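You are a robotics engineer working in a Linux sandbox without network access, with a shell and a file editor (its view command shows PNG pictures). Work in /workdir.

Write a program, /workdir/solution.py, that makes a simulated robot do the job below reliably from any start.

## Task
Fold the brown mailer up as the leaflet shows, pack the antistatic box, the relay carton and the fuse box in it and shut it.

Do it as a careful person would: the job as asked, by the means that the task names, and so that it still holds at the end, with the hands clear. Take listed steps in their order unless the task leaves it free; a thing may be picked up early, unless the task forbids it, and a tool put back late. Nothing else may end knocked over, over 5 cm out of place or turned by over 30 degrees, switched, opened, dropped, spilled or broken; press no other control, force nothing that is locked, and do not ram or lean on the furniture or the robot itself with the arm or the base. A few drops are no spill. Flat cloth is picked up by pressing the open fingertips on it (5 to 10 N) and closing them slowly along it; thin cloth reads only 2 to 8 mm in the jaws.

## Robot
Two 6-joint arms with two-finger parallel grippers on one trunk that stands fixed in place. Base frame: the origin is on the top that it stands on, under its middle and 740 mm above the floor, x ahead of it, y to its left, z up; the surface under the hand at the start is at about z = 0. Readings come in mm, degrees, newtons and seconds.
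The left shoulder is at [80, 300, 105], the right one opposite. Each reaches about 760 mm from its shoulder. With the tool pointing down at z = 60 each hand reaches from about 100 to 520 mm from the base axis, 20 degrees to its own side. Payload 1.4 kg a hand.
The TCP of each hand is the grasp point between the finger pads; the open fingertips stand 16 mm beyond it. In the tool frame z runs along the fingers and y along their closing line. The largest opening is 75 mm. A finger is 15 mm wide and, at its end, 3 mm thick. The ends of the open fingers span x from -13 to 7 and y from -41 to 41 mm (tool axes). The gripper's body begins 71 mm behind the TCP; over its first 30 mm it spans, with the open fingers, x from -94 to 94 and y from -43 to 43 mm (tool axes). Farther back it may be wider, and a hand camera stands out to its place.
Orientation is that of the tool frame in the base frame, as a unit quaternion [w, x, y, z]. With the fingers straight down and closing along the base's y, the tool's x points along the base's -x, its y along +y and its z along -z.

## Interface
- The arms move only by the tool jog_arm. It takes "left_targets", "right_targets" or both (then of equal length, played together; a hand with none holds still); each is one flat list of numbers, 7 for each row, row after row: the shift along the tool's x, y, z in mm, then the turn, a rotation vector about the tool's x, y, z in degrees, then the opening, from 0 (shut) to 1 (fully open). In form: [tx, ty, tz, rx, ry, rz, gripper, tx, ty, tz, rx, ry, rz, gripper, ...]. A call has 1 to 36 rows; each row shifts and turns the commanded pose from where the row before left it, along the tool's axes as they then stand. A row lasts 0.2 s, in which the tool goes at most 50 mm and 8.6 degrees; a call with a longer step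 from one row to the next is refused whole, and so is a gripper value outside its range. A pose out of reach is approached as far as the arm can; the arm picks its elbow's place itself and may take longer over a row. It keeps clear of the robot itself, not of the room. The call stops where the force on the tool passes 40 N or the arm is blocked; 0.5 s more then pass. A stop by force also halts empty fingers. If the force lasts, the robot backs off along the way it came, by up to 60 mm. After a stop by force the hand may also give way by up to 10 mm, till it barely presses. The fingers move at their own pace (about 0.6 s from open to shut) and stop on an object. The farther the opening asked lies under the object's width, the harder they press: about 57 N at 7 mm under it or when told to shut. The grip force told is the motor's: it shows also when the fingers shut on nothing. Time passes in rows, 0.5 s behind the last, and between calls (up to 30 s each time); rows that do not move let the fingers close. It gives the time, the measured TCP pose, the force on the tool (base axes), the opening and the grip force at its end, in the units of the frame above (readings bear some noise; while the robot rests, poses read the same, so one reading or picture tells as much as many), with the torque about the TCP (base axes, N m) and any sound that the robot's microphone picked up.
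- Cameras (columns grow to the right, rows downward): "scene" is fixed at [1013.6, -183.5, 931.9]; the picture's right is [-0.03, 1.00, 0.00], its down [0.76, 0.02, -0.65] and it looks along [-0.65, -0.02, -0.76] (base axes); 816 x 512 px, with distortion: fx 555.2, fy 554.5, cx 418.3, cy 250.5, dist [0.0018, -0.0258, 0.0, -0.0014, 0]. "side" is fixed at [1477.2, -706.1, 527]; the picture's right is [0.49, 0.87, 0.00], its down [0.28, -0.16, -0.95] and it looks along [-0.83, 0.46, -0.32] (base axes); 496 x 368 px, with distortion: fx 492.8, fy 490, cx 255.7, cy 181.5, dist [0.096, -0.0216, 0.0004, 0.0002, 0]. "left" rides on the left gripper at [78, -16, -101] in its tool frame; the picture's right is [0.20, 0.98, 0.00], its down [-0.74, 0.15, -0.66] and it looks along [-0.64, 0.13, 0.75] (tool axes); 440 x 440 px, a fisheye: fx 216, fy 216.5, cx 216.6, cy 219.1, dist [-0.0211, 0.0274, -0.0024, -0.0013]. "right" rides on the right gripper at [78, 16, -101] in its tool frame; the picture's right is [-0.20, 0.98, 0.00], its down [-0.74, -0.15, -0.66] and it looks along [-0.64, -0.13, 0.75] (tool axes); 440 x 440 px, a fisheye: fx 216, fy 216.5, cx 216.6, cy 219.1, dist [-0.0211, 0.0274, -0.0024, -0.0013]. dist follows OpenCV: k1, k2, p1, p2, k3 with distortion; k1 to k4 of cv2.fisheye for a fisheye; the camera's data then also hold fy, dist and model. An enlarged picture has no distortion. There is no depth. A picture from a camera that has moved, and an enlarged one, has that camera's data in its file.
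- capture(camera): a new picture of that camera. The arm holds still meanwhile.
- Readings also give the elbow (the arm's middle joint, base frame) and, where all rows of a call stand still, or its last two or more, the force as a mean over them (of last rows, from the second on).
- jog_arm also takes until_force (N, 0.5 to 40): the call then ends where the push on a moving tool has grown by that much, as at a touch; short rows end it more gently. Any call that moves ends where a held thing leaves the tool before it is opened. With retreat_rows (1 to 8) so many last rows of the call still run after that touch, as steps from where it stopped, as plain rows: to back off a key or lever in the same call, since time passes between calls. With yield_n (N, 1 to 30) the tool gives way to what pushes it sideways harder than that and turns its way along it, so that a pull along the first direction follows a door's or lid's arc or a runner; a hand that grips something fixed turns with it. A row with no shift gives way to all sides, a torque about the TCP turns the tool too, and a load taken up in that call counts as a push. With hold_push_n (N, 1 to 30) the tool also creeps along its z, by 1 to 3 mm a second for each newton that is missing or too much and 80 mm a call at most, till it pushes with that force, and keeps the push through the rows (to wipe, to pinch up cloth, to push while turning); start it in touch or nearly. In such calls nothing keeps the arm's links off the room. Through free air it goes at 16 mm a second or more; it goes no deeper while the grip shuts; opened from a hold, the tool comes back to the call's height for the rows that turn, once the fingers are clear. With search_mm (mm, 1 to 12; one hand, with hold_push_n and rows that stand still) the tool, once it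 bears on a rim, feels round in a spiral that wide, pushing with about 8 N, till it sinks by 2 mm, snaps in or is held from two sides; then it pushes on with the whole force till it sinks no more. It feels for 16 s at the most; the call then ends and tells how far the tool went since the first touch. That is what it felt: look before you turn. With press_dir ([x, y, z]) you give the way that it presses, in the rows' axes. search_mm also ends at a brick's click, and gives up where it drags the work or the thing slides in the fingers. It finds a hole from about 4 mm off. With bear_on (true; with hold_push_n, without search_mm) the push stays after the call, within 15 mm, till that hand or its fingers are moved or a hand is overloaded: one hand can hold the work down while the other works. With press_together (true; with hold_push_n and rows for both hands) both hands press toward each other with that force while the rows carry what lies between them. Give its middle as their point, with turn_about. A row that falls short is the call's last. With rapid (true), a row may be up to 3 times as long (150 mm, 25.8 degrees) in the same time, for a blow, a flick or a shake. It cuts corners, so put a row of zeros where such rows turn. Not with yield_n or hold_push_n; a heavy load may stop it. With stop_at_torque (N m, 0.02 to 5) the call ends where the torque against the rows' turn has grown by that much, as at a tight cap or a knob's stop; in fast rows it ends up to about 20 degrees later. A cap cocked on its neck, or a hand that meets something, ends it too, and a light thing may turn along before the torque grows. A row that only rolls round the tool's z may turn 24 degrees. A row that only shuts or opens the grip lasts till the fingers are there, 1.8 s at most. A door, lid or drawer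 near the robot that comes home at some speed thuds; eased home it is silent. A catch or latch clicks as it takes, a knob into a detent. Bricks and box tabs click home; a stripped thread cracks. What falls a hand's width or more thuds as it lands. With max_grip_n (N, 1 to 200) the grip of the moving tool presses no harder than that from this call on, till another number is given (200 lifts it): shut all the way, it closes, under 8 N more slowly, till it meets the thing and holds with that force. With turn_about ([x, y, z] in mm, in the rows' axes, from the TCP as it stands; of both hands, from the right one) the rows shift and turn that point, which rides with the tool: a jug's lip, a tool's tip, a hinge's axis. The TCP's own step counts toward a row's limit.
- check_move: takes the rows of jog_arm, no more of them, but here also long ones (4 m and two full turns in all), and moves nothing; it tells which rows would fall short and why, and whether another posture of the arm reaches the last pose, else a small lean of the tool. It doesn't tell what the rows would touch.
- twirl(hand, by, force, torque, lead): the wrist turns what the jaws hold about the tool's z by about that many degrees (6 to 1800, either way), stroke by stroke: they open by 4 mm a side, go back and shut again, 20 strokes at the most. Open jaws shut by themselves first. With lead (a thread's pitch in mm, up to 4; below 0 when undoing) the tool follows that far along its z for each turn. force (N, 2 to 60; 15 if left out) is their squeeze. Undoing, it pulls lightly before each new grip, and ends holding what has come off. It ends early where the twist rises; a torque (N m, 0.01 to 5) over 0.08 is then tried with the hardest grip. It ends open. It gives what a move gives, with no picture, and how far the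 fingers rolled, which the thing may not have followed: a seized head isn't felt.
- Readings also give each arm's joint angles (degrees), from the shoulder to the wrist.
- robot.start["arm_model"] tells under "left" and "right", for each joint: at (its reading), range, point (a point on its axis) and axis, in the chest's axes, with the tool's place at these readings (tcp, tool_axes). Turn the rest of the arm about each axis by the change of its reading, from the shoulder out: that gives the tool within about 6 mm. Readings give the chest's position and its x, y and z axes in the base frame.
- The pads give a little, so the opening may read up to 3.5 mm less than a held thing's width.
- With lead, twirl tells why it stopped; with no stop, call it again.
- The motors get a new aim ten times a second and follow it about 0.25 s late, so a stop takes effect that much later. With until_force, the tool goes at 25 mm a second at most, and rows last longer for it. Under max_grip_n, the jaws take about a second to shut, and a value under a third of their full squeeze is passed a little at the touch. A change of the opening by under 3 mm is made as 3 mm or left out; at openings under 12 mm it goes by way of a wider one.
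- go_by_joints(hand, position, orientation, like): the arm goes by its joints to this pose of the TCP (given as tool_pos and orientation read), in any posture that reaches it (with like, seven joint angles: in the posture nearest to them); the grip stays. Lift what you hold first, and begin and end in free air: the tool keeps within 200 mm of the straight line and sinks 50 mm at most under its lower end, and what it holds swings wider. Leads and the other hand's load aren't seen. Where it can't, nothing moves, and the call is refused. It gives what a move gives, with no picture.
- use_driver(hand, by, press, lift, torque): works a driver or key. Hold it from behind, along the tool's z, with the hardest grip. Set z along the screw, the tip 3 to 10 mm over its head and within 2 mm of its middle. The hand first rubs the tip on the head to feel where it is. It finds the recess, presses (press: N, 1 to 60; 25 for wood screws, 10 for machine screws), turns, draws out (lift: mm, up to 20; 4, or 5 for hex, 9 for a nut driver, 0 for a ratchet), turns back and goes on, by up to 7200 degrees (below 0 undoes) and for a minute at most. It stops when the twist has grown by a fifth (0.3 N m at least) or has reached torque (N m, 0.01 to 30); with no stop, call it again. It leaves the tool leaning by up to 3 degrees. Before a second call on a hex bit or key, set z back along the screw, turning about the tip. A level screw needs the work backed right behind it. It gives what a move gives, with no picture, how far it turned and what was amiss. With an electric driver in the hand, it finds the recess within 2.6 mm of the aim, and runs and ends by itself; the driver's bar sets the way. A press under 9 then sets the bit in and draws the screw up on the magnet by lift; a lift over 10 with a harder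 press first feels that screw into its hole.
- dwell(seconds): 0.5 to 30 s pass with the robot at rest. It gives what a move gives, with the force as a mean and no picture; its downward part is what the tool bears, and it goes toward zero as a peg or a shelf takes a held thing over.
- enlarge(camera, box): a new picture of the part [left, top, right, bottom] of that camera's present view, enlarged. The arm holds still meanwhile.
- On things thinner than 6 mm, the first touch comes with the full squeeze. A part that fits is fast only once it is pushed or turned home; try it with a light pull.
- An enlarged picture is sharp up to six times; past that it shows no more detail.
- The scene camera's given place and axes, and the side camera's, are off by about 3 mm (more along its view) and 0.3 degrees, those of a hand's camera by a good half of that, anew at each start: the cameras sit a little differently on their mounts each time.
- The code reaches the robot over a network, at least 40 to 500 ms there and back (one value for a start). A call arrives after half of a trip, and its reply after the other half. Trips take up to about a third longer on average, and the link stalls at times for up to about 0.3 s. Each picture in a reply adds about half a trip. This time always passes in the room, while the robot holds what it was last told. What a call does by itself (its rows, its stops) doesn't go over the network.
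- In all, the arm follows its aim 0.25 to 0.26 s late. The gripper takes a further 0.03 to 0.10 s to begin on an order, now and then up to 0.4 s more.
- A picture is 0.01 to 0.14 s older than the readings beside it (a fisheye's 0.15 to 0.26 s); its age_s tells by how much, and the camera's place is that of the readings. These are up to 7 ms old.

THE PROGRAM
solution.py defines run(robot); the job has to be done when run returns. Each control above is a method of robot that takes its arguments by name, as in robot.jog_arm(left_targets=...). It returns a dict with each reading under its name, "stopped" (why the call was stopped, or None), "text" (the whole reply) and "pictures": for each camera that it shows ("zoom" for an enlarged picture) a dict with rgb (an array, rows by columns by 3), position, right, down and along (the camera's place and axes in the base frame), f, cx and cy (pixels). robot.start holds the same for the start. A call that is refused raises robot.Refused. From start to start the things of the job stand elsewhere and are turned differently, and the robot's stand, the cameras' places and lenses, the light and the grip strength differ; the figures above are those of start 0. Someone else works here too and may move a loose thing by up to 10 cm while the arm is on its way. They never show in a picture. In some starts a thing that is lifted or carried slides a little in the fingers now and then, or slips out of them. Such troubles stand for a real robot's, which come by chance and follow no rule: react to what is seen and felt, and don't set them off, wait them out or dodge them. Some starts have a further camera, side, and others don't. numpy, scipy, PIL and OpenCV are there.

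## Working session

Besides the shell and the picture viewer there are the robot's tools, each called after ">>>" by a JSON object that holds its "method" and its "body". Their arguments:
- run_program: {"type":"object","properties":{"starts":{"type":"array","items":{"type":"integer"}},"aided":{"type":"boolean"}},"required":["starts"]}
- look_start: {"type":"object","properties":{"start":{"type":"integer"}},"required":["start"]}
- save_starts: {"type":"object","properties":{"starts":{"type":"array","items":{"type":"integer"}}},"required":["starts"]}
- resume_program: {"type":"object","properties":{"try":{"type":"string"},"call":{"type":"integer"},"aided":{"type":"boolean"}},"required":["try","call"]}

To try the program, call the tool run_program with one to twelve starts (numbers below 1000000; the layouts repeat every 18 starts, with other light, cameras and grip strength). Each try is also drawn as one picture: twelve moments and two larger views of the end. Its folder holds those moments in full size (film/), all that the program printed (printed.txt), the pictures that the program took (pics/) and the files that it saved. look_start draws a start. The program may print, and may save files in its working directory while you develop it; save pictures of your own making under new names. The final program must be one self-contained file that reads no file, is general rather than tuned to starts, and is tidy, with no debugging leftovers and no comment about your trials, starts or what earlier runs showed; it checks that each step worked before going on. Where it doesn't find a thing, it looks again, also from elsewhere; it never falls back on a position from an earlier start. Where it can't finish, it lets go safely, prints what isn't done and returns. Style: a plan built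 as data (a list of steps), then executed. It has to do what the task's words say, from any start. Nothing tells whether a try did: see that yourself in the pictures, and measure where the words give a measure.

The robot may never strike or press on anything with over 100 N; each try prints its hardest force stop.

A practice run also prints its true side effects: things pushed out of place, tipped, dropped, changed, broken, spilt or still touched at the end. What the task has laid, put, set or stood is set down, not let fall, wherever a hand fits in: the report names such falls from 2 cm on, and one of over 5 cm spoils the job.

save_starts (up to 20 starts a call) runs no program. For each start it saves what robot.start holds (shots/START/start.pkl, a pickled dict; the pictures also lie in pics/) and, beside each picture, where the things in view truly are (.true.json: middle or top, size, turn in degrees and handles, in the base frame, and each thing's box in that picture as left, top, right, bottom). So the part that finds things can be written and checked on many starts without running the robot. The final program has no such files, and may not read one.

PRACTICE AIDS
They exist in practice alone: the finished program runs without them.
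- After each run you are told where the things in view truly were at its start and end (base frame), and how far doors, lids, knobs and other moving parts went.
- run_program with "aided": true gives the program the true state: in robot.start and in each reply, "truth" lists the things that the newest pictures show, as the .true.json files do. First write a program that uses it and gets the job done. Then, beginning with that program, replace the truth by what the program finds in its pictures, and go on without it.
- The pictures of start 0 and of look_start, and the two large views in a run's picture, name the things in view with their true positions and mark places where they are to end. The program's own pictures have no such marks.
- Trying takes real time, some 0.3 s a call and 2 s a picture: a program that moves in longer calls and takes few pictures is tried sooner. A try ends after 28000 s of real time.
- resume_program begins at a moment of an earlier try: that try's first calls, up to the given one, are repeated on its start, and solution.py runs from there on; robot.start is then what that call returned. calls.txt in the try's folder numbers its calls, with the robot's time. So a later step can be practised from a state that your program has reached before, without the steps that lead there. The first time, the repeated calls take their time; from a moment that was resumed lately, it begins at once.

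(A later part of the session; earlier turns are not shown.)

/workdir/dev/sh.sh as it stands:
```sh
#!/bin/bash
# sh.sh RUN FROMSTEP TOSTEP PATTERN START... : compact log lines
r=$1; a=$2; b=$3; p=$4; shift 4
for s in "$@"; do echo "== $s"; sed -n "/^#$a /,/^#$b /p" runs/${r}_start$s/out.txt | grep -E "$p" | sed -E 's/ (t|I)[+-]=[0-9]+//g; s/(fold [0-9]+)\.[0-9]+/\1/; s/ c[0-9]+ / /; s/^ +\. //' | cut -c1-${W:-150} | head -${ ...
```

```bash
cd /workdir; f() { sed -E 's/ (T|L|B|F?O[+-]|BE[+-]|FE[+-])=-?[0-9]+//g; s/pry //; s/ [lr]\([-0-9,]*\)//; s/F([-0-9.]+),([-0-9.]+),([-0-9.]+)\/([-0-9.]+),([-0-9.]+),([-0-9.]+)/\1,\2,\3 \4,\5,\6/; s/NOTE.*short by/OOR/; s/ t=.*err/ err/' ; }; W=170 N=70 dev/sh.sh 070 3 4 'pry |look|NOTE' 57 62 | f;  W=170 N=70 dev/sh.sh 070 6 7 'pry |look|NOTE' 68 69 62 57 | f
```

```text
== 57
#3 up a lid wing t=198
down e(-1,-0,-0) o67.2 g0 -100.0,204.4,-0.4 -167.1,205.5,-2.5 N20/1 (1.1,-0.8,0.0)
down e(-0,0,-0) o67.2 g0 -100.0,204.3,-0.5 -167.2,205.9,-2.5 N19/1 (1.1,-0.8,0.0)
shut e(-1,0,-1) o63.8 g10 -102.9,204.4,-1.3 -166.6,205.9,-2.8 N20/1 (1.0,0.2,0.0)
rest e(1,-0,1) o67.7 g0 -100.1,204.2,7.3 -167.1,205.8,-2.2 N12/1 (1.1,-0.8,0.0)
step e(1,-0,1) o58.1 g0 -109.1,204.3,6.3 -166.6,205.5,-2.2 N11/1 (1.1,-0.8,0.0)
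down e(-1,0,0) o57.6 g0 -109.3,203.2,-0.4 -166.9,205.2,-2.4 N18/1 (1.1,-0.8,0.0)
down e(0,-0,-0) o57.6 g0 -109.1,202.6,-0.7 -166.6,205.1,-2.4 N17/1 (1.1,-0.8,0.0)
shut e(-2,-1,-0) o50.4 g12 -115.3,202.4,-0.9 -165.6,204.1,-2.4 N18/1 (1.1,-0.8,0.0)
rest e(0,1,0) o54.2 g0 -113.4,202.9,5.2 -167.0,204.9,-2.2 N12/1 (2.3,-1.7,-1.0)
step e(1,-0,0) o59.0 g0 -108.2,201.9,6.5 -166.5,204.3,-2.1 N12/0 (2.3,-1.7,-1.0)
down e(-1,-1,0) o58.8 g0 -108.5,200.3,-0.8 -167.2,203.5,-2.3 N18/1 (2.3,-1.7,-1.0)
down e(0,0,-0) o58.8 g0 -108.4,200.4,-1.1 -167.1,203.6,-2.4 N19/1 (2.3,-1.7,-1.0)
shut e(-0,-0,-0) o55.2 g9 -110.3,200.3,-1.1 -165.4,203.5,-2.4 N18/1 (1.3,-1.8,0.0)
12 e(3,-0,1) o49.7 g0 -109.9,200.3,0.7 -158.8,202.8,9.0 N19/1 (1.3,-1.8,0.0)
62 e(6,2,-4) o42.0 g0 -106.3,204.0,2.4 -127.7,204.5,38.5 N23/1 (0.3,-2.0,0.0)
 look9 0.81 err(0.2,-1.2,-0.4) W-=1[0]
down e(-1,-0,0) o66.5 g0 -101.0,204.7,2.4 -167.5,205.8,0.2 N19/1  (-0.2,1.2,0.4)
down e(0,-1,-0) o66.5 g0 -100.9,203.5,2.0 -167.3,205.6,0.3 N18/1  (-1.2,1.0,0.4)
shut e(-10,-1,-1) o43.7 g0 -122.8,203.8,-0.2 -166.5,205.3,0.2 N17/2  (-0.2,1.2,0.4)
rest e(0,0,0) o47.5 g0 -120.2,204.2,7.1 -167.2,205.5,0.5 N11/1  (-1.2,1.0,0.4)
step e(1,-1,0) o59.3 g0 -108.2,202.7,9.3 -166.8,204.0,0.5 N13/1  (-1.2,1.0,0.4)
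down e(-1,0,-0) o59.0 g0 -108.8,202.6,1.6 -167.7,205.1,-0.1 N19/1  (-1.2,1.0,0.4)
down e(-0,-0,-0) o59.0 g0 -108.8,202.0,1.1 -167.7,205.2,-0.0 N20/1  (-1.2,1.0,0.4)
shut e(-8,-0,-1) o43.0 g0 -124.4,202.6,-0.3 -167.3,204.9,-0.1 N18/1  (-1.2,1.0,0.4)
rest e(0,1,-0) o46.8 g0 -121.2,203.4,6.4 -167.5,205.6,0.1 N12/1  (-1.2,1.0,0.4)
step e(1,-1,0) o58.6 g0 -108.9,200.9,8.8 -166.9,203.7,0.5 N13/1  (-1.2,1.0,0.4)
down e(-1,1,-0) o58.3 g0 -109.9,201.5,0.7 -168.0,205.1,0.0 N17/1  (-1.2,1.0,0.4)
down e(0,-0,-0) o58.3 g0 -109.7,200.8,-0.0 -167.8,205.2,-0.1 N18/1  (-1.2,1.0,0.4)
shut e(-4,-1,-1) o42.5 g4 -121.3,200.4,-0.6 -163.7,203.5,0.0 N18/1  (-1.0,0.0,0.4)
12 e(2,-1,1) o41.3 g0 -120.1,199.5,0.8 -160.7,202.3,8.3 N19/1  (-1.0,0.0,0.4)
62 e(5,3,2) o40.1 g0 -115.8,203.9,3.4 -135.1,205.4,38.5 N24/1  (-1.0,0.0,0.4)
 look10 0.83 err(0.8,-0.8,-0.3) W-=1[0]
down e(-1,-0,-0) o67.2 g0 -100.4,207.5,2.0 -167.6,208.4,0.1 N21/2  (-0.8,0.8,0.3)
down e(-0,-0,-0) o67.2 g0 -100.5,206.9,1.5 -167.7,208.4,0.2 N21/2  (-0.8,0.8,0.3)
shut e(-10,-1,-1) o43.2 g5 -121.9,206.8,-0.3 -165.1,207.7,0.4 N19/0  (0.2,0.9,0.3)
rest e(0,0,0) o46.8 g0 -120.1,207.6,6.9 -166.4,208.5,0.5 N13/2  (0.2,0.9,0.3)
step e(1,-2,0) o58.8 g0 -107.5,205.8,8.9 -165.7,206.7,0.5 N13/1  (-0.8,0.8,0.3)
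down e(-1,1,-0) o58.3 g0 -108.7,206.4,1.1 -166.9,208.2,0.3 N20/0  (-0.8,0.8,0.3)
down e(-0,0,-0) o58.6 g0 -108.5,206.4,0.8 -167.1,208.2,0.4 N19/1  (-0.8,0.8,0.3)
shut e(-6,-0,-1) o43.9 g4 -121.5,206.2,-0.4 -165.4,207.6,0.3 N19/1  (0.2,0.9,0.3)
rest e(0,0,-1) o47.8 g0 -120.0,206.3,5.8 -167.4,208.0,-0.1 N11/1  (0.3,-0.0,0.3)
step e(1,-2,-2) o58.8 g0 -108.2,203.8,5.4 -166.4,205.7,-2.1 N12/2  (0.3,-0.0,-0.7)
down e(-0,-0,0) o58.8 g0 -108.1,202.9,-0.8 -166.8,204.8,-1.9 N21/1  (0.3,-0.0,-0.7)
down e(-0,0,0) o58.8 g0 -108.2,203.0,-0.8 -166.9,204.8,-1.9 N21/1  (0.3,-0.0,-0.7)
shut e(0,0,0) o57.8 g10 -108.2,203.0,-0.8 -166.0,204.8,-2.0 N22/1  (0.3,-0.0,-0.7)
12 e(0,0,1) o57.6 g8 -107.8,203.2,1.1 -164.4,205.1,11.5 N20/0 W-=12 (0.3,-0.0,-0.7)
62 e(5,5,0) o55.0 g13 -103.4,208.1,1.9 -130.1,209.4,49.9 N23/0 W-=64 (0.3,-0.0,-0.7)
 look11 0.82 err(0.1,-1.4,-0.4) W-=29[30]
== 62
#3 up a lid wing t=156
down e(-1,-0,-0) o66.6 g0 -102.0,204.5,3.0 -168.6,205.8,1.4 N1/18  (0.0,0.0,0.0)
down e(0,-1,-0) o66.8 g0 -101.5,203.4,2.8 -168.2,205.7,1.5 N2/16  (0.0,0.0,0.0)
shut e(-1,-1,-0) o60.1 g9 -105.9,202.9,2.3 -166.0,205.0,1.6 N2/19  (1.1,0.8,-1.0)
rest e(0,1,0) o63.8 g0 -105.7,204.3,10.4 -168.9,206.1,1.9 N1/11  (0.2,1.0,-1.0)
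step e(1,0,0) o60.7 g0 -108.6,204.0,10.1 -168.7,205.4,2.0 N2/11  (0.2,1.0,-1.0)
down e(-0,-1,0) o60.5 g0 -108.3,201.8,2.8 -168.8,204.2,1.3 N0/19  (0.2,1.0,-1.0)
down e(0,0,-0) o60.7 g0 -108.1,201.6,2.4 -168.7,204.7,1.3 N2/18  (0.2,1.0,-1.0)
shut e(-2,-0,-0) o53.8 g10 -113.6,201.6,2.1 -167.4,204.0,1.4 N1/18  (1.1,0.8,-1.0)
12 e(1,-0,1) o53.8 g10 -112.5,201.2,4.1 -165.5,203.7,13.4 N1/19 W+=11 (1.1,0.8,-1.0)
62 e(5,2,-3) o43.3 g0 -109.6,204.7,5.1 -131.9,204.8,42.2 N1/20  (1.1,0.8,-1.0)
 look7 0.86 err(0.0,-2.3,-0.0) W+=6[6]
down e(-1,-0,-0) o67.4 g0 -98.0,207.6,2.1 -165.4,208.0,0.6 N1/18  (-0.0,2.3,0.0)
down e(-0,-0,-0) o67.4 g0 -98.0,207.3,1.5 -165.4,207.9,0.8 N1/18  (-0.0,2.3,0.0)
shut e(-0,-0,-0) o65.9 g8 -99.0,207.3,1.5 -164.9,207.9,0.8 N1/18  (-0.0,2.3,0.0)
rest e(1,0,0) o69.7 g0 -96.8,207.7,9.6 -166.0,208.0,1.4 N0/10  (-0.2,1.3,0.0)
step e(3,-0,1) o60.1 g0 -105.2,207.2,9.0 -164.8,207.5,1.2 N1/11  (-0.2,1.3,0.0)
down e(-1,-0,-0) o60.1 g0 -104.9,205.7,1.6 -165.0,206.1,0.8 N1/18  (-0.2,1.3,0.0)
down e(0,-1,0) o60.3 g0 -104.5,205.0,1.5 -164.8,205.3,1.1 N1/19  (-0.2,1.3,0.0)
shut e(1,-0,0) o58.4 g6 -104.8,205.3,1.6 -163.2,205.7,1.0 N1/20  (-0.2,1.3,0.0)
rest e(1,1,-0) o62.2 g0 -104.3,206.5,8.0 -166.2,206.9,1.1 N1/10  (-1.2,1.4,0.0)
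step e(1,1,0) o59.0 g0 -106.8,206.7,8.1 -165.4,207.0,1.3 N2/11  (-1.2,1.4,0.0)
down e(-1,0,0) o59.0 g0 -107.1,205.2,1.6 -166.1,205.9,0.8 N1/19  (-1.2,1.4,0.0)
down e(0,-1,0) o59.2 g0 -106.9,204.4,1.7 -166.1,204.9,1.2 N2/18  (-1.2,1.4,0.0)
shut e(2,-1,-0) o55.6 g14 -107.3,204.5,1.6 -162.9,205.0,0.8 N1/19  (-1.2,1.4,0.0)
12 e(1,-0,2) o55.6 g13 -106.3,204.4,3.5 -160.8,205.0,14.5 N1/16 W+=17 (-1.2,1.4,0.0)
62 e(6,5,0) o54.6 g7 -100.6,209.5,4.0 -127.3,209.4,51.5 N0/28 W+=68 (-1.2,1.4,0.0)
 look8 0.89 err(0.1,-2.8,0.6) W+=34[32]
== 68
#6 up the front wall t=358
down e(-0,-1,0) o74.2 g0 60.9,-140.4,-0.5 59.5,-66.3,1.8 N22/1  (-0.3,1.5,0.0)
down e(-0,0,-0) o74.2 g0 60.7,-140.2,-0.6 59.3,-66.1,1.8 N22/1  (-0.3,1.5,0.0)
shut e(-0,2,-0) o68.0 g8 60.6,-135.5,-0.7 59.4,-67.6,1.5 N21/1  (-0.2,-0.5,0.0)
rest e(1,1,0) o71.8 g0 61.7,-138.0,0.4 60.0,-66.8,9.7 N12/1  (-0.2,0.5,0.0)
step e(1,1,1) o68.6 g0 61.4,-137.9,0.4 59.5,-70.0,9.8 N12/1  (-0.2,0.5,0.0)
down e(-0,-1,0) o68.8 g0 59.0,-137.6,-0.1 56.8,-68.9,1.6 N20/1  (-0.2,0.5,0.0)
down e(-0,-0,0) o68.6 g0 58.9,-137.6,0.1 56.8,-69.0,1.6 N21/1  (-0.2,0.5,0.0)
shut e(-0,2,0) o64.8 g11 58.9,-134.1,-0.1 56.8,-69.4,1.6 N22/1  (-0.2,0.5,0.0)
12 e(1,4,-1) o53.3 g0 60.2,-123.0,11.2 57.8,-70.5,2.2 N19/1  (-0.2,-0.5,0.0)
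37 e(1,6,-4) o51.5 g0 59.6,-111.1,32.1 57.5,-68.6,2.9 N19/1  (-0.2,-0.5,0.0)
 look11 0.87 err(0.1,-1.2,0.3) F=-1[0]
down e(0,-1,0) o75.0 g0 60.4,-143.6,-0.3 60.6,-68.6,1.8 N22/1  (-0.1,1.2,-0.3)
down e(-0,0,-0) o75.0 g0 60.1,-143.2,-0.5 60.2,-68.3,1.8 N20/1  (-0.1,1.2,-0.3)
shut e(-0,3,-0) o66.2 g7 60.2,-136.1,-0.4 60.3,-70.0,1.9 N20/0  (0.0,-0.8,-0.3)
12 e(-1,1,1) o65.0 g11 59.0,-133.6,14.5 59.2,-69.7,2.8 N20/1 F=12 (0.0,-0.8,-0.3)
37 e(-1,3,-0) o64.6 g10 59.6,-120.7,40.0 59.3,-67.5,3.4 N20/0 F=37 (0.0,-0.8,-0.3)
 look12 0.86 err(0.0,-1.1,0.3) F=11[12]
== 69
#6 up the front wall t=347
down e(-0,-1,0) o74.9 g0 57.6,-141.0,-3.4 57.4,-66.1,-1.2 N21/1  (0.8,0.7,-0.2)
down e(0,-0,0) o74.9 g0 57.9,-141.1,-2.8 57.6,-66.2,-1.1 N20/1  (0.8,0.7,-0.2)
shut e(0,3,-0) o67.5 g7 58.0,-134.2,-3.6 57.6,-66.7,-1.3 N19/1  (0.8,0.7,-0.2)
rest e(1,0,-0) o71.0 g0 58.8,-137.5,-3.1 58.6,-67.2,6.6 N11/1  (0.8,0.7,-0.2)
step e(1,1,-0) o67.9 g0 58.5,-137.3,-3.1 58.5,-70.0,5.8 N11/0  (0.8,0.7,-0.2)
down e(1,-1,0) o68.2 g0 57.6,-138.1,-2.7 57.0,-69.9,-1.3 N19/1  (0.8,0.7,-0.2)
down e(0,-0,0) o68.2 g0 58.0,-138.2,-2.6 57.4,-70.0,-1.3 N20/1  (0.8,0.7,-0.2)
shut e(1,1,0) o64.0 g10 58.2,-134.5,-2.5 57.6,-70.5,-1.2 N19/1  (0.8,0.7,-0.2)
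12 e(-1,6,-1) o53.4 g0 57.3,-122.4,8.9 56.2,-69.7,0.2 N18/0  (0.8,-0.3,-0.2)
37 e(-2,8,-3) o49.5 g0 57.0,-108.7,29.0 55.4,-67.5,1.7 N15/1  (0.8,-0.3,-0.2)
 look10 0.89 err(-0.2,-0.9,0.8) F=-2[0]
down e(0,-1,-0) o74.9 g0 57.0,-141.9,-4.2 56.7,-67.1,-1.5 N20/1  (0.2,0.8,-0.8)
down e(-0,0,0) o74.9 g0 56.8,-141.8,-4.1 56.5,-67.0,-1.5 N20/1  (0.2,0.8,-0.8)
shut e(-0,2,0) o64.7 g11 56.9,-134.9,-3.9 56.7,-70.3,-1.4 N21/2  (0.2,-1.2,-0.8)
12 e(-1,1,1) o64.7 g11 56.4,-132.8,11.0 55.9,-69.0,0.4 N19/0 F=12 (0.2,-1.2,-0.8)
37 e(-2,4,2) o64.7 g9 55.2,-119.4,37.6 54.1,-65.7,1.6 N18/2 F=36 (0.2,-1.2,-0.8)
 look11 0.86 err(-0.7,-1.0,0.7) F=10[13]
== 62
#6 up the front wall t=397
down e(-0,-1,-0) o74.1 g0 58.5,-142.3,-4.9 58.9,-68.3,-2.3 N1/18  (1.9,2.6,-0.0)
down e(-0,0,-0) o74.1 g0 58.5,-142.1,-4.9 58.4,-68.1,-3.0 N2/18  (1.9,2.6,-0.0)
shut e(-1,-2,-1) o57.5 g11 57.9,-135.8,-4.9 58.2,-78.3,-3.3 N2/20  (0.7,-3.4,1.0)
  OOR 0.0 mm and 3.0 degrees)
  NOTE stopped in row 2 (right hand): the force on the tool passed its limit at 40 N (the readings are from after the stop); the commanded pose is now the measured one
rest e(-1,-1,-5) o61.5 g0 62.0,-135.6,-3.6 61.9,-74.7,5.2 N1/8  (-0.2,-0.4,-0.0)
step e(-3,-1,-5) o68.5 g0 59.9,-135.6,-3.7 60.1,-67.9,6.3 N1/11  (-0.2,-0.4,-0.0)
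down e(0,-1,-0) o68.0 g0 60.2,-136.1,-4.8 59.6,-68.1,-3.1 N1/21  (-0.2,-0.4,-0.0)
down e(-1,0,-0) o68.0 g0 59.6,-135.8,-4.8 59.0,-67.8,-3.3 N1/22  (-0.2,-0.4,-0.0)
shut e(-0,0,-0) o62.8 g14 59.9,-133.2,-4.8 59.3,-70.4,-3.4 N1/22  (-0.3,-2.4,-0.0)
12 e(-2,2,2) o62.6 g14 58.4,-130.2,9.6 57.7,-68.5,-1.0 N1/22 F=11 (-0.3,-2.4,-0.0)
37 e(-2,5,3) o62.6 g13 58.6,-116.7,36.9 57.2,-65.0,1.5 N0/22 F=36 (-0.3,-2.4,-0.0)
  OOR 0.0 mm and 4.0 degrees)
 look12 0.82 err(-1.6,-2.6,0.2) F=12[10]
== 57
#6 up the front wall t=500
down e(0,-1,-1) o74.4 g0 59.3,-143.2,-6.5 58.3,-68.8,-4.8 N18/1  (-0.7,0.9,-0.5)
down e(-0,0,0) o74.4 g0 59.2,-143.1,-6.4 58.2,-68.7,-4.7 N19/1  (-0.7,0.9,-0.5)
shut e(-0,3,0) o61.4 g9 59.0,-133.8,-6.3 58.0,-72.4,-4.7 N20/1  (-0.6,-2.1,-0.5)
rest e(0,0,-3) o65.5 g0 63.1,-130.8,-5.9 62.2,-65.9,2.7 N10/1  (0.1,5.9,1.5)
step e(-0,1,-2) o68.2 g0 62.6,-130.2,-5.7 61.6,-62.6,3.5 N10/1  (0.1,5.9,1.5)
down e(-0,-1,0) o68.4 g0 61.2,-131.2,-6.2 59.7,-62.9,-4.6 N19/1  (0.1,5.9,1.5)
down e(1,-0,0) o68.4 g0 62.2,-131.7,-6.0 60.6,-63.3,-4.4 N19/1  (0.1,5.9,1.5)
shut e(1,3,0) o60.0 g7 62.2,-124.3,-6.1 60.7,-64.3,-4.4 N20/1  (0.2,4.9,1.5)
rest e(0,1,-3) o63.6 g0 66.8,-121.3,-5.7 65.3,-58.2,2.5 N11/1  (1.0,11.0,3.5)
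step e(-0,1,-2) o68.4 g0 66.5,-121.3,-5.5 65.0,-53.5,3.5 N10/1  (1.0,11.0,3.5)
down e(0,-1,0) o68.6 g1 65.8,-122.6,-5.0 63.9,-54.1,-4.0 N18/1  (1.0,11.0,3.5)
down e(0,-0,0) o68.4 g0 66.0,-122.6,-4.8 64.0,-54.2,-3.9 N19/1  (1.0,11.0,3.5)
shut e(0,2,-0) o62.4 g11 65.9,-117.2,-5.1 63.9,-54.8,-4.0 N19/1  (1.0,10.0,3.5)
12 e(-2,2,2) o62.4 g11 64.0,-114.5,10.5 61.9,-53.2,-1.0 N19/1 F=12 (1.0,10.0,3.5)
37 e(-1,6,4) o62.4 g10 65.2,-99.6,36.8 62.9,-48.4,1.0 N22/1 F=37 (1.0,10.0,3.5)
  OOR 0.0 mm and 3.0 degrees)
 look15 0.83 err(0.3,0.3,-0.1) F=12[10]
```

```bash
cd /workdir; grep -h '^#[36] ' runs/070_start6[12]/out.txt runs/070_start57/out.txt; f() { sed -E 's/ (T|L|B|F?O[+-]|BE[+-]|FE[+-])=-?[0-9]+//g; s/pry //; s/ [lr]\([-0-9,]*\)//; s/F([-0-9.]+),([-0-9.]+),([-0-9.]+)\/([-0-9.]+),([-0-9.]+),([-0-9.]+)/\1,\3 \4,\6/; s/NOTE.*short by/OOR/; s/ t=.*err/ err/' ; }; for s in 54 55 56 57 58 59 60 61 62 63 66 67; do echo "$s: $(W=170 N=70 dev/sh.sh 069 3 4 'pry shut' $s | f | tail -n +2 | tr '\n' '|')"; done;  for s in 59 64 65 68 69 70 71 72 73; do echo "$s: $(W=170 N=70 dev/sh.sh 070 3 4 'pry shut' $s | f | tail -n +2 | tr '\n' '|')"; done; grep -c 'out of reach' runs/0{69,70}_*/out.txt | tr '\n' ' '; grep -h 'out of reach' runs/0{69,70}_*/out.txt | sed -E 's/c[0-9]+//' | cut -c1-200 | sort | uniq -c
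```

```text
#3 pry up a lid wing c125 t=180
#3 pry up a lid wing c102 t=156
#6 pry up the front wall c209 t=397
#3 pry up a lid wing c127 t=198
#6 pry up the front wall c272 t=500
54: shut e(0,-0,0) o53.5 g8 -107.5,4.2 -160.9,2.3 N2/19  (3.1,0.6,-1.0)|
55: shut e(-1,1,0) o55.4 g12 -107.1,3.6 -162.4,1.7 N20/1  (-2.1,0.7,1.0)|
56: shut e(1,1,0) o57.0 g11 -103.4,3.1 -160.4,1.1 N20/1  (-2.1,0.8,0.0)|
57: shut e(-13,-0,-2) o41.5 g2 -124.2,-0.4 -165.7,0.1 N17/1  (0.0,0.0,0.0)|shut e(-0,-0,-1) o51.4 g12 -123.0,-1.3 -174.4,-2.8 N20/0  (-4.1,0.4,1.0)|shut e(-2,0,-1) o55.7 g14 -122.8,-1.2 -178.4,-2.7 N20/1  (-6.2,1.0,1.0)|
58: shut e(-2,-0,-0) o55.6 g9 -108.1,2.8 -163.7,1.3 N1/20  (2.1,0.7,0.0)|
59: shut e(0,-0,0) o57.4 g9 -103.7,3.2 -161.1,0.9 N1/20  (3.1,0.5,-1.0)|
60: shut e(-3,-0,0) o58.0 g10 -106.3,6.4 -164.3,5.6 N20/2  (-2.1,0.7,-0.0)|
61: shut e(-11,-0,-1) o43.8 g0 -121.0,-1.8 -164.8,-1.6 N19/1  (0.1,-1.0,0.0)|shut e(-5,0,-1) o52.2 g10 -120.9,-2.4 -173.1,-4.2 N21/1  (-2.1,0.7,0.0)|shut e(-2,0,-1) o51.9 g12 -123.1,-2.9 -175.0,-4.7 N21/1  (-3.1,0.6,0.0)|
62: shut e(-1,-1,-0) o64.9 g8 -99.0,2.0 -163.9,1.4 N1/18  (-0.0,0.0,0.0)|shut e(-4,-1,-1) o55.0 g9 -112.1,2.1 -167.1,1.1 N1/19  (1.1,0.9,0.0)|
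63: shut e(1,-0,0) o55.8 g12 -104.4,7.0 -160.2,5.3 N1/19  (2.0,-0.3,-1.0)|
66: shut e(3,0,0) o52.1 g9 -104.1,2.7 -156.1,0.3 N20/2  (-2.0,-0.2,-0.0)|shut e(1,0,-0) o56.8 g8 -100.3,2.5 -157.1,0.3 N21/1  (-3.0,-0.4,-0.0)|
67: shut e(-1,-1,-1) o55.9 g8 -106.0,2.1 -161.9,0.8 N2/17  (1.1,0.8,-1.0)|
59: shut e(1,-0,-0) o55.9 g10 -105.5,2.8 -161.3,0.7 N1/21  (2.0,-0.3,-1.0)|
64: shut e(3,1,0) o55.6 g10 -102.5,3.0 -158.1,0.9 N22/1  (-1.1,0.9,-0.0)|
65: shut e(2,-0,0) o60.2 g13 -100.5,3.9 -160.7,2.4 N1/20  (0.0,0.0,-0.0)|shut e(0,-0,0) o57.4 g14 -102.0,3.6 -159.4,3.0 N1/20  (0.0,0.0,-0.0)|
68: shut e(4,0,-0) o58.9 g12 -100.2,4.6 -159.1,3.4 N20/1  (-1.0,-0.1,-0.0)|shut e(2,0,0) o55.8 g8 -102.4,4.6 -158.2,4.1 N22/1  (0.0,0.0,-0.0)|
69: shut e(-1,-0,-1) o63.2 g9 -100.8,4.6 -164.0,3.2 N19/1 (-1.0,-0.1,0.0)|shut e(1,-0,-0) o55.4 g15 -104.7,4.5 -160.1,3.3 N19/2 (0.1,-1.0,0.0)|
70: shut e(0,-1,-0) o58.5 g12 -104.8,3.8 -163.2,2.4 N21/1  (-3.1,0.6,-0.0)|shut e(1,-0,-0) o56.1 g10 -104.8,3.9 -160.9,2.5 N20/1  (-2.0,-0.3,-0.0)|
71: shut e(0,0,-0) o61.4 g8 -103.9,3.2 -165.3,2.2 N20/1  (-2.0,-0.3,1.0)|shut e(1,0,0) o55.9 g12 -108.1,3.3 -164.0,2.5 N20/1  (-1.0,-0.1,0.0)|
72: shut e(1,-1,0) o54.6 g12 -105.3,2.9 -159.8,1.2 N2/21  (2.0,-0.3,0.0)|
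73: shut e(1,-0,-0) o57.6 g11 -103.9,2.7 -161.5,0.4 N20/1  (-3.0,-0.5,1.0)|shut e(1,0,0) o54.3 g11 -106.4,2.5 -160.7,0.5 N20/1  (-2.0,-0.3,1.0)|
runs/069_start54/out.txt:1 runs/069_start55/out.txt:0 runs/069_start56/out.txt:0 runs/069_start57/out.txt:2 runs/069_start58/out.txt:0 runs/069_start59/out.txt:0 runs/069_start60/out.txt:1 runs/069_start61/out.txt:0 runs/069_start62/out.txt:6 runs/069_start63/out.txt:0 runs/069_start66/out.txt:0 runs/069_start67/out.txt:0 runs/070_start57/out.txt:1 runs/070_start59/out.txt:0 runs/070_start61/out.txt:0 runs/070_start62/out.txt:2 runs/070_start64/out.txt:0 runs/070_start65/out.txt:1 runs/070_start68/out.txt:0 runs/070_start69/out.txt:2 runs/070_start70/out.txt:0 runs/070_start71/out.txt:0 runs/070_start72/out.txt:0 runs/070_start73/out.txt:3       2   NOTE  left hand out of reach, approached as far as the arm can: row 1 (row 1: the arm can't take that pose from this posture; short by 0.0 mm and 3.0 degrees)
      1   NOTE  left hand out of reach, approached as far as the arm can: row 1 (row 1: the arm can't take that pose from this posture; short by 0.0 mm and 4.0 degrees)
      1   NOTE  left hand out of reach, approached as far as the arm can: row 1 (row 1: the arm can't take that pose from this posture; short by 0.0 mm and 5.0 degrees)
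      2   NOTE  left hand out of reach, approached as far as the arm can: row 14 (row 14: joint 4 at its end (1 is at the shoulder); short by 7.0 mm and 3.0 degrees)
      7   NOTE  right hand out of reach, approached as far as the arm can: row 1 (row 1: the arm can't take that pose from this posture; short by 0.0 mm and 3.0 degrees)
      3   NOTE  right hand out of reach, approached as far as the arm can: row 1 (row 1: the arm can't take that pose from this posture; short by 0.0 mm and 4.0 degrees)
      1   NOTE  right hand out of reach, approached as far as the arm can: row 1 (row 1: the arm can't take that pose from this posture; short by 0.0 mm and 5.0 degrees)
      1   NOTE  right hand out of reach, approached as far as the arm can: row 4 (row 4: joint 6 at its end (1 is at the shoulder); short by 8.0 mm and 0.0 degrees)
      1   NOTE  right hand out of reach, approached as far as the arm can: row 4 (row 4: the arm can't take that pose from this posture; short by 6.0 mm and 0.0 degrees)
```

```bash
cd /workdir && ls src dev | head -100 && wc -l src/*.py && cat solution.py
```

```text
dev:
__pycache__
build.py
cal1.py
cal2.py
cam.py
core.py
dp.py
dry.py
ed.py
flat.py
geo0.py
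gt.py
id1.py
kin.py
lab.py
model.py
montage.py
o.sh
ops.py
ov.sh
rig.py
s1.py
s2.py
s3.py
sh.sh
sim.py
slim.py
src_062
src_065
src_066
src_067
src_069
src_070
states.pkl
steps.py
t1.py
t10.py
t11.py
t2.py
t20.py
t21.py
t22.py
t23.py
t24.py
t25.py
t26.py
t3.py
t30.py
t31.py
t32.py
t4.py
t40.py
t41.py
t42.py
t5.py
t50.py
t6.py
t60.py
t61.py
t62.py
t63.py
t64.py
t7.py
t70.py
t8.py
t9.py
tap.py
vs.py
z.sh

src:
__pycache__
core.py
fold.py
hand.py
head.txt
job.py
plan.py
shape.py
sight.py
track.py
  317 src/core.py
  360 src/fold.py
   85 src/hand.py
  450 src/job.py
  100 src/plan.py
   88 src/shape.py
  284 src/sight.py
  214 src/track.py
 1898 total
import sys; sys.path.insert(0,'/workdir/dev')
from tap import *
def run(robot): go(robot,aid=False)
```

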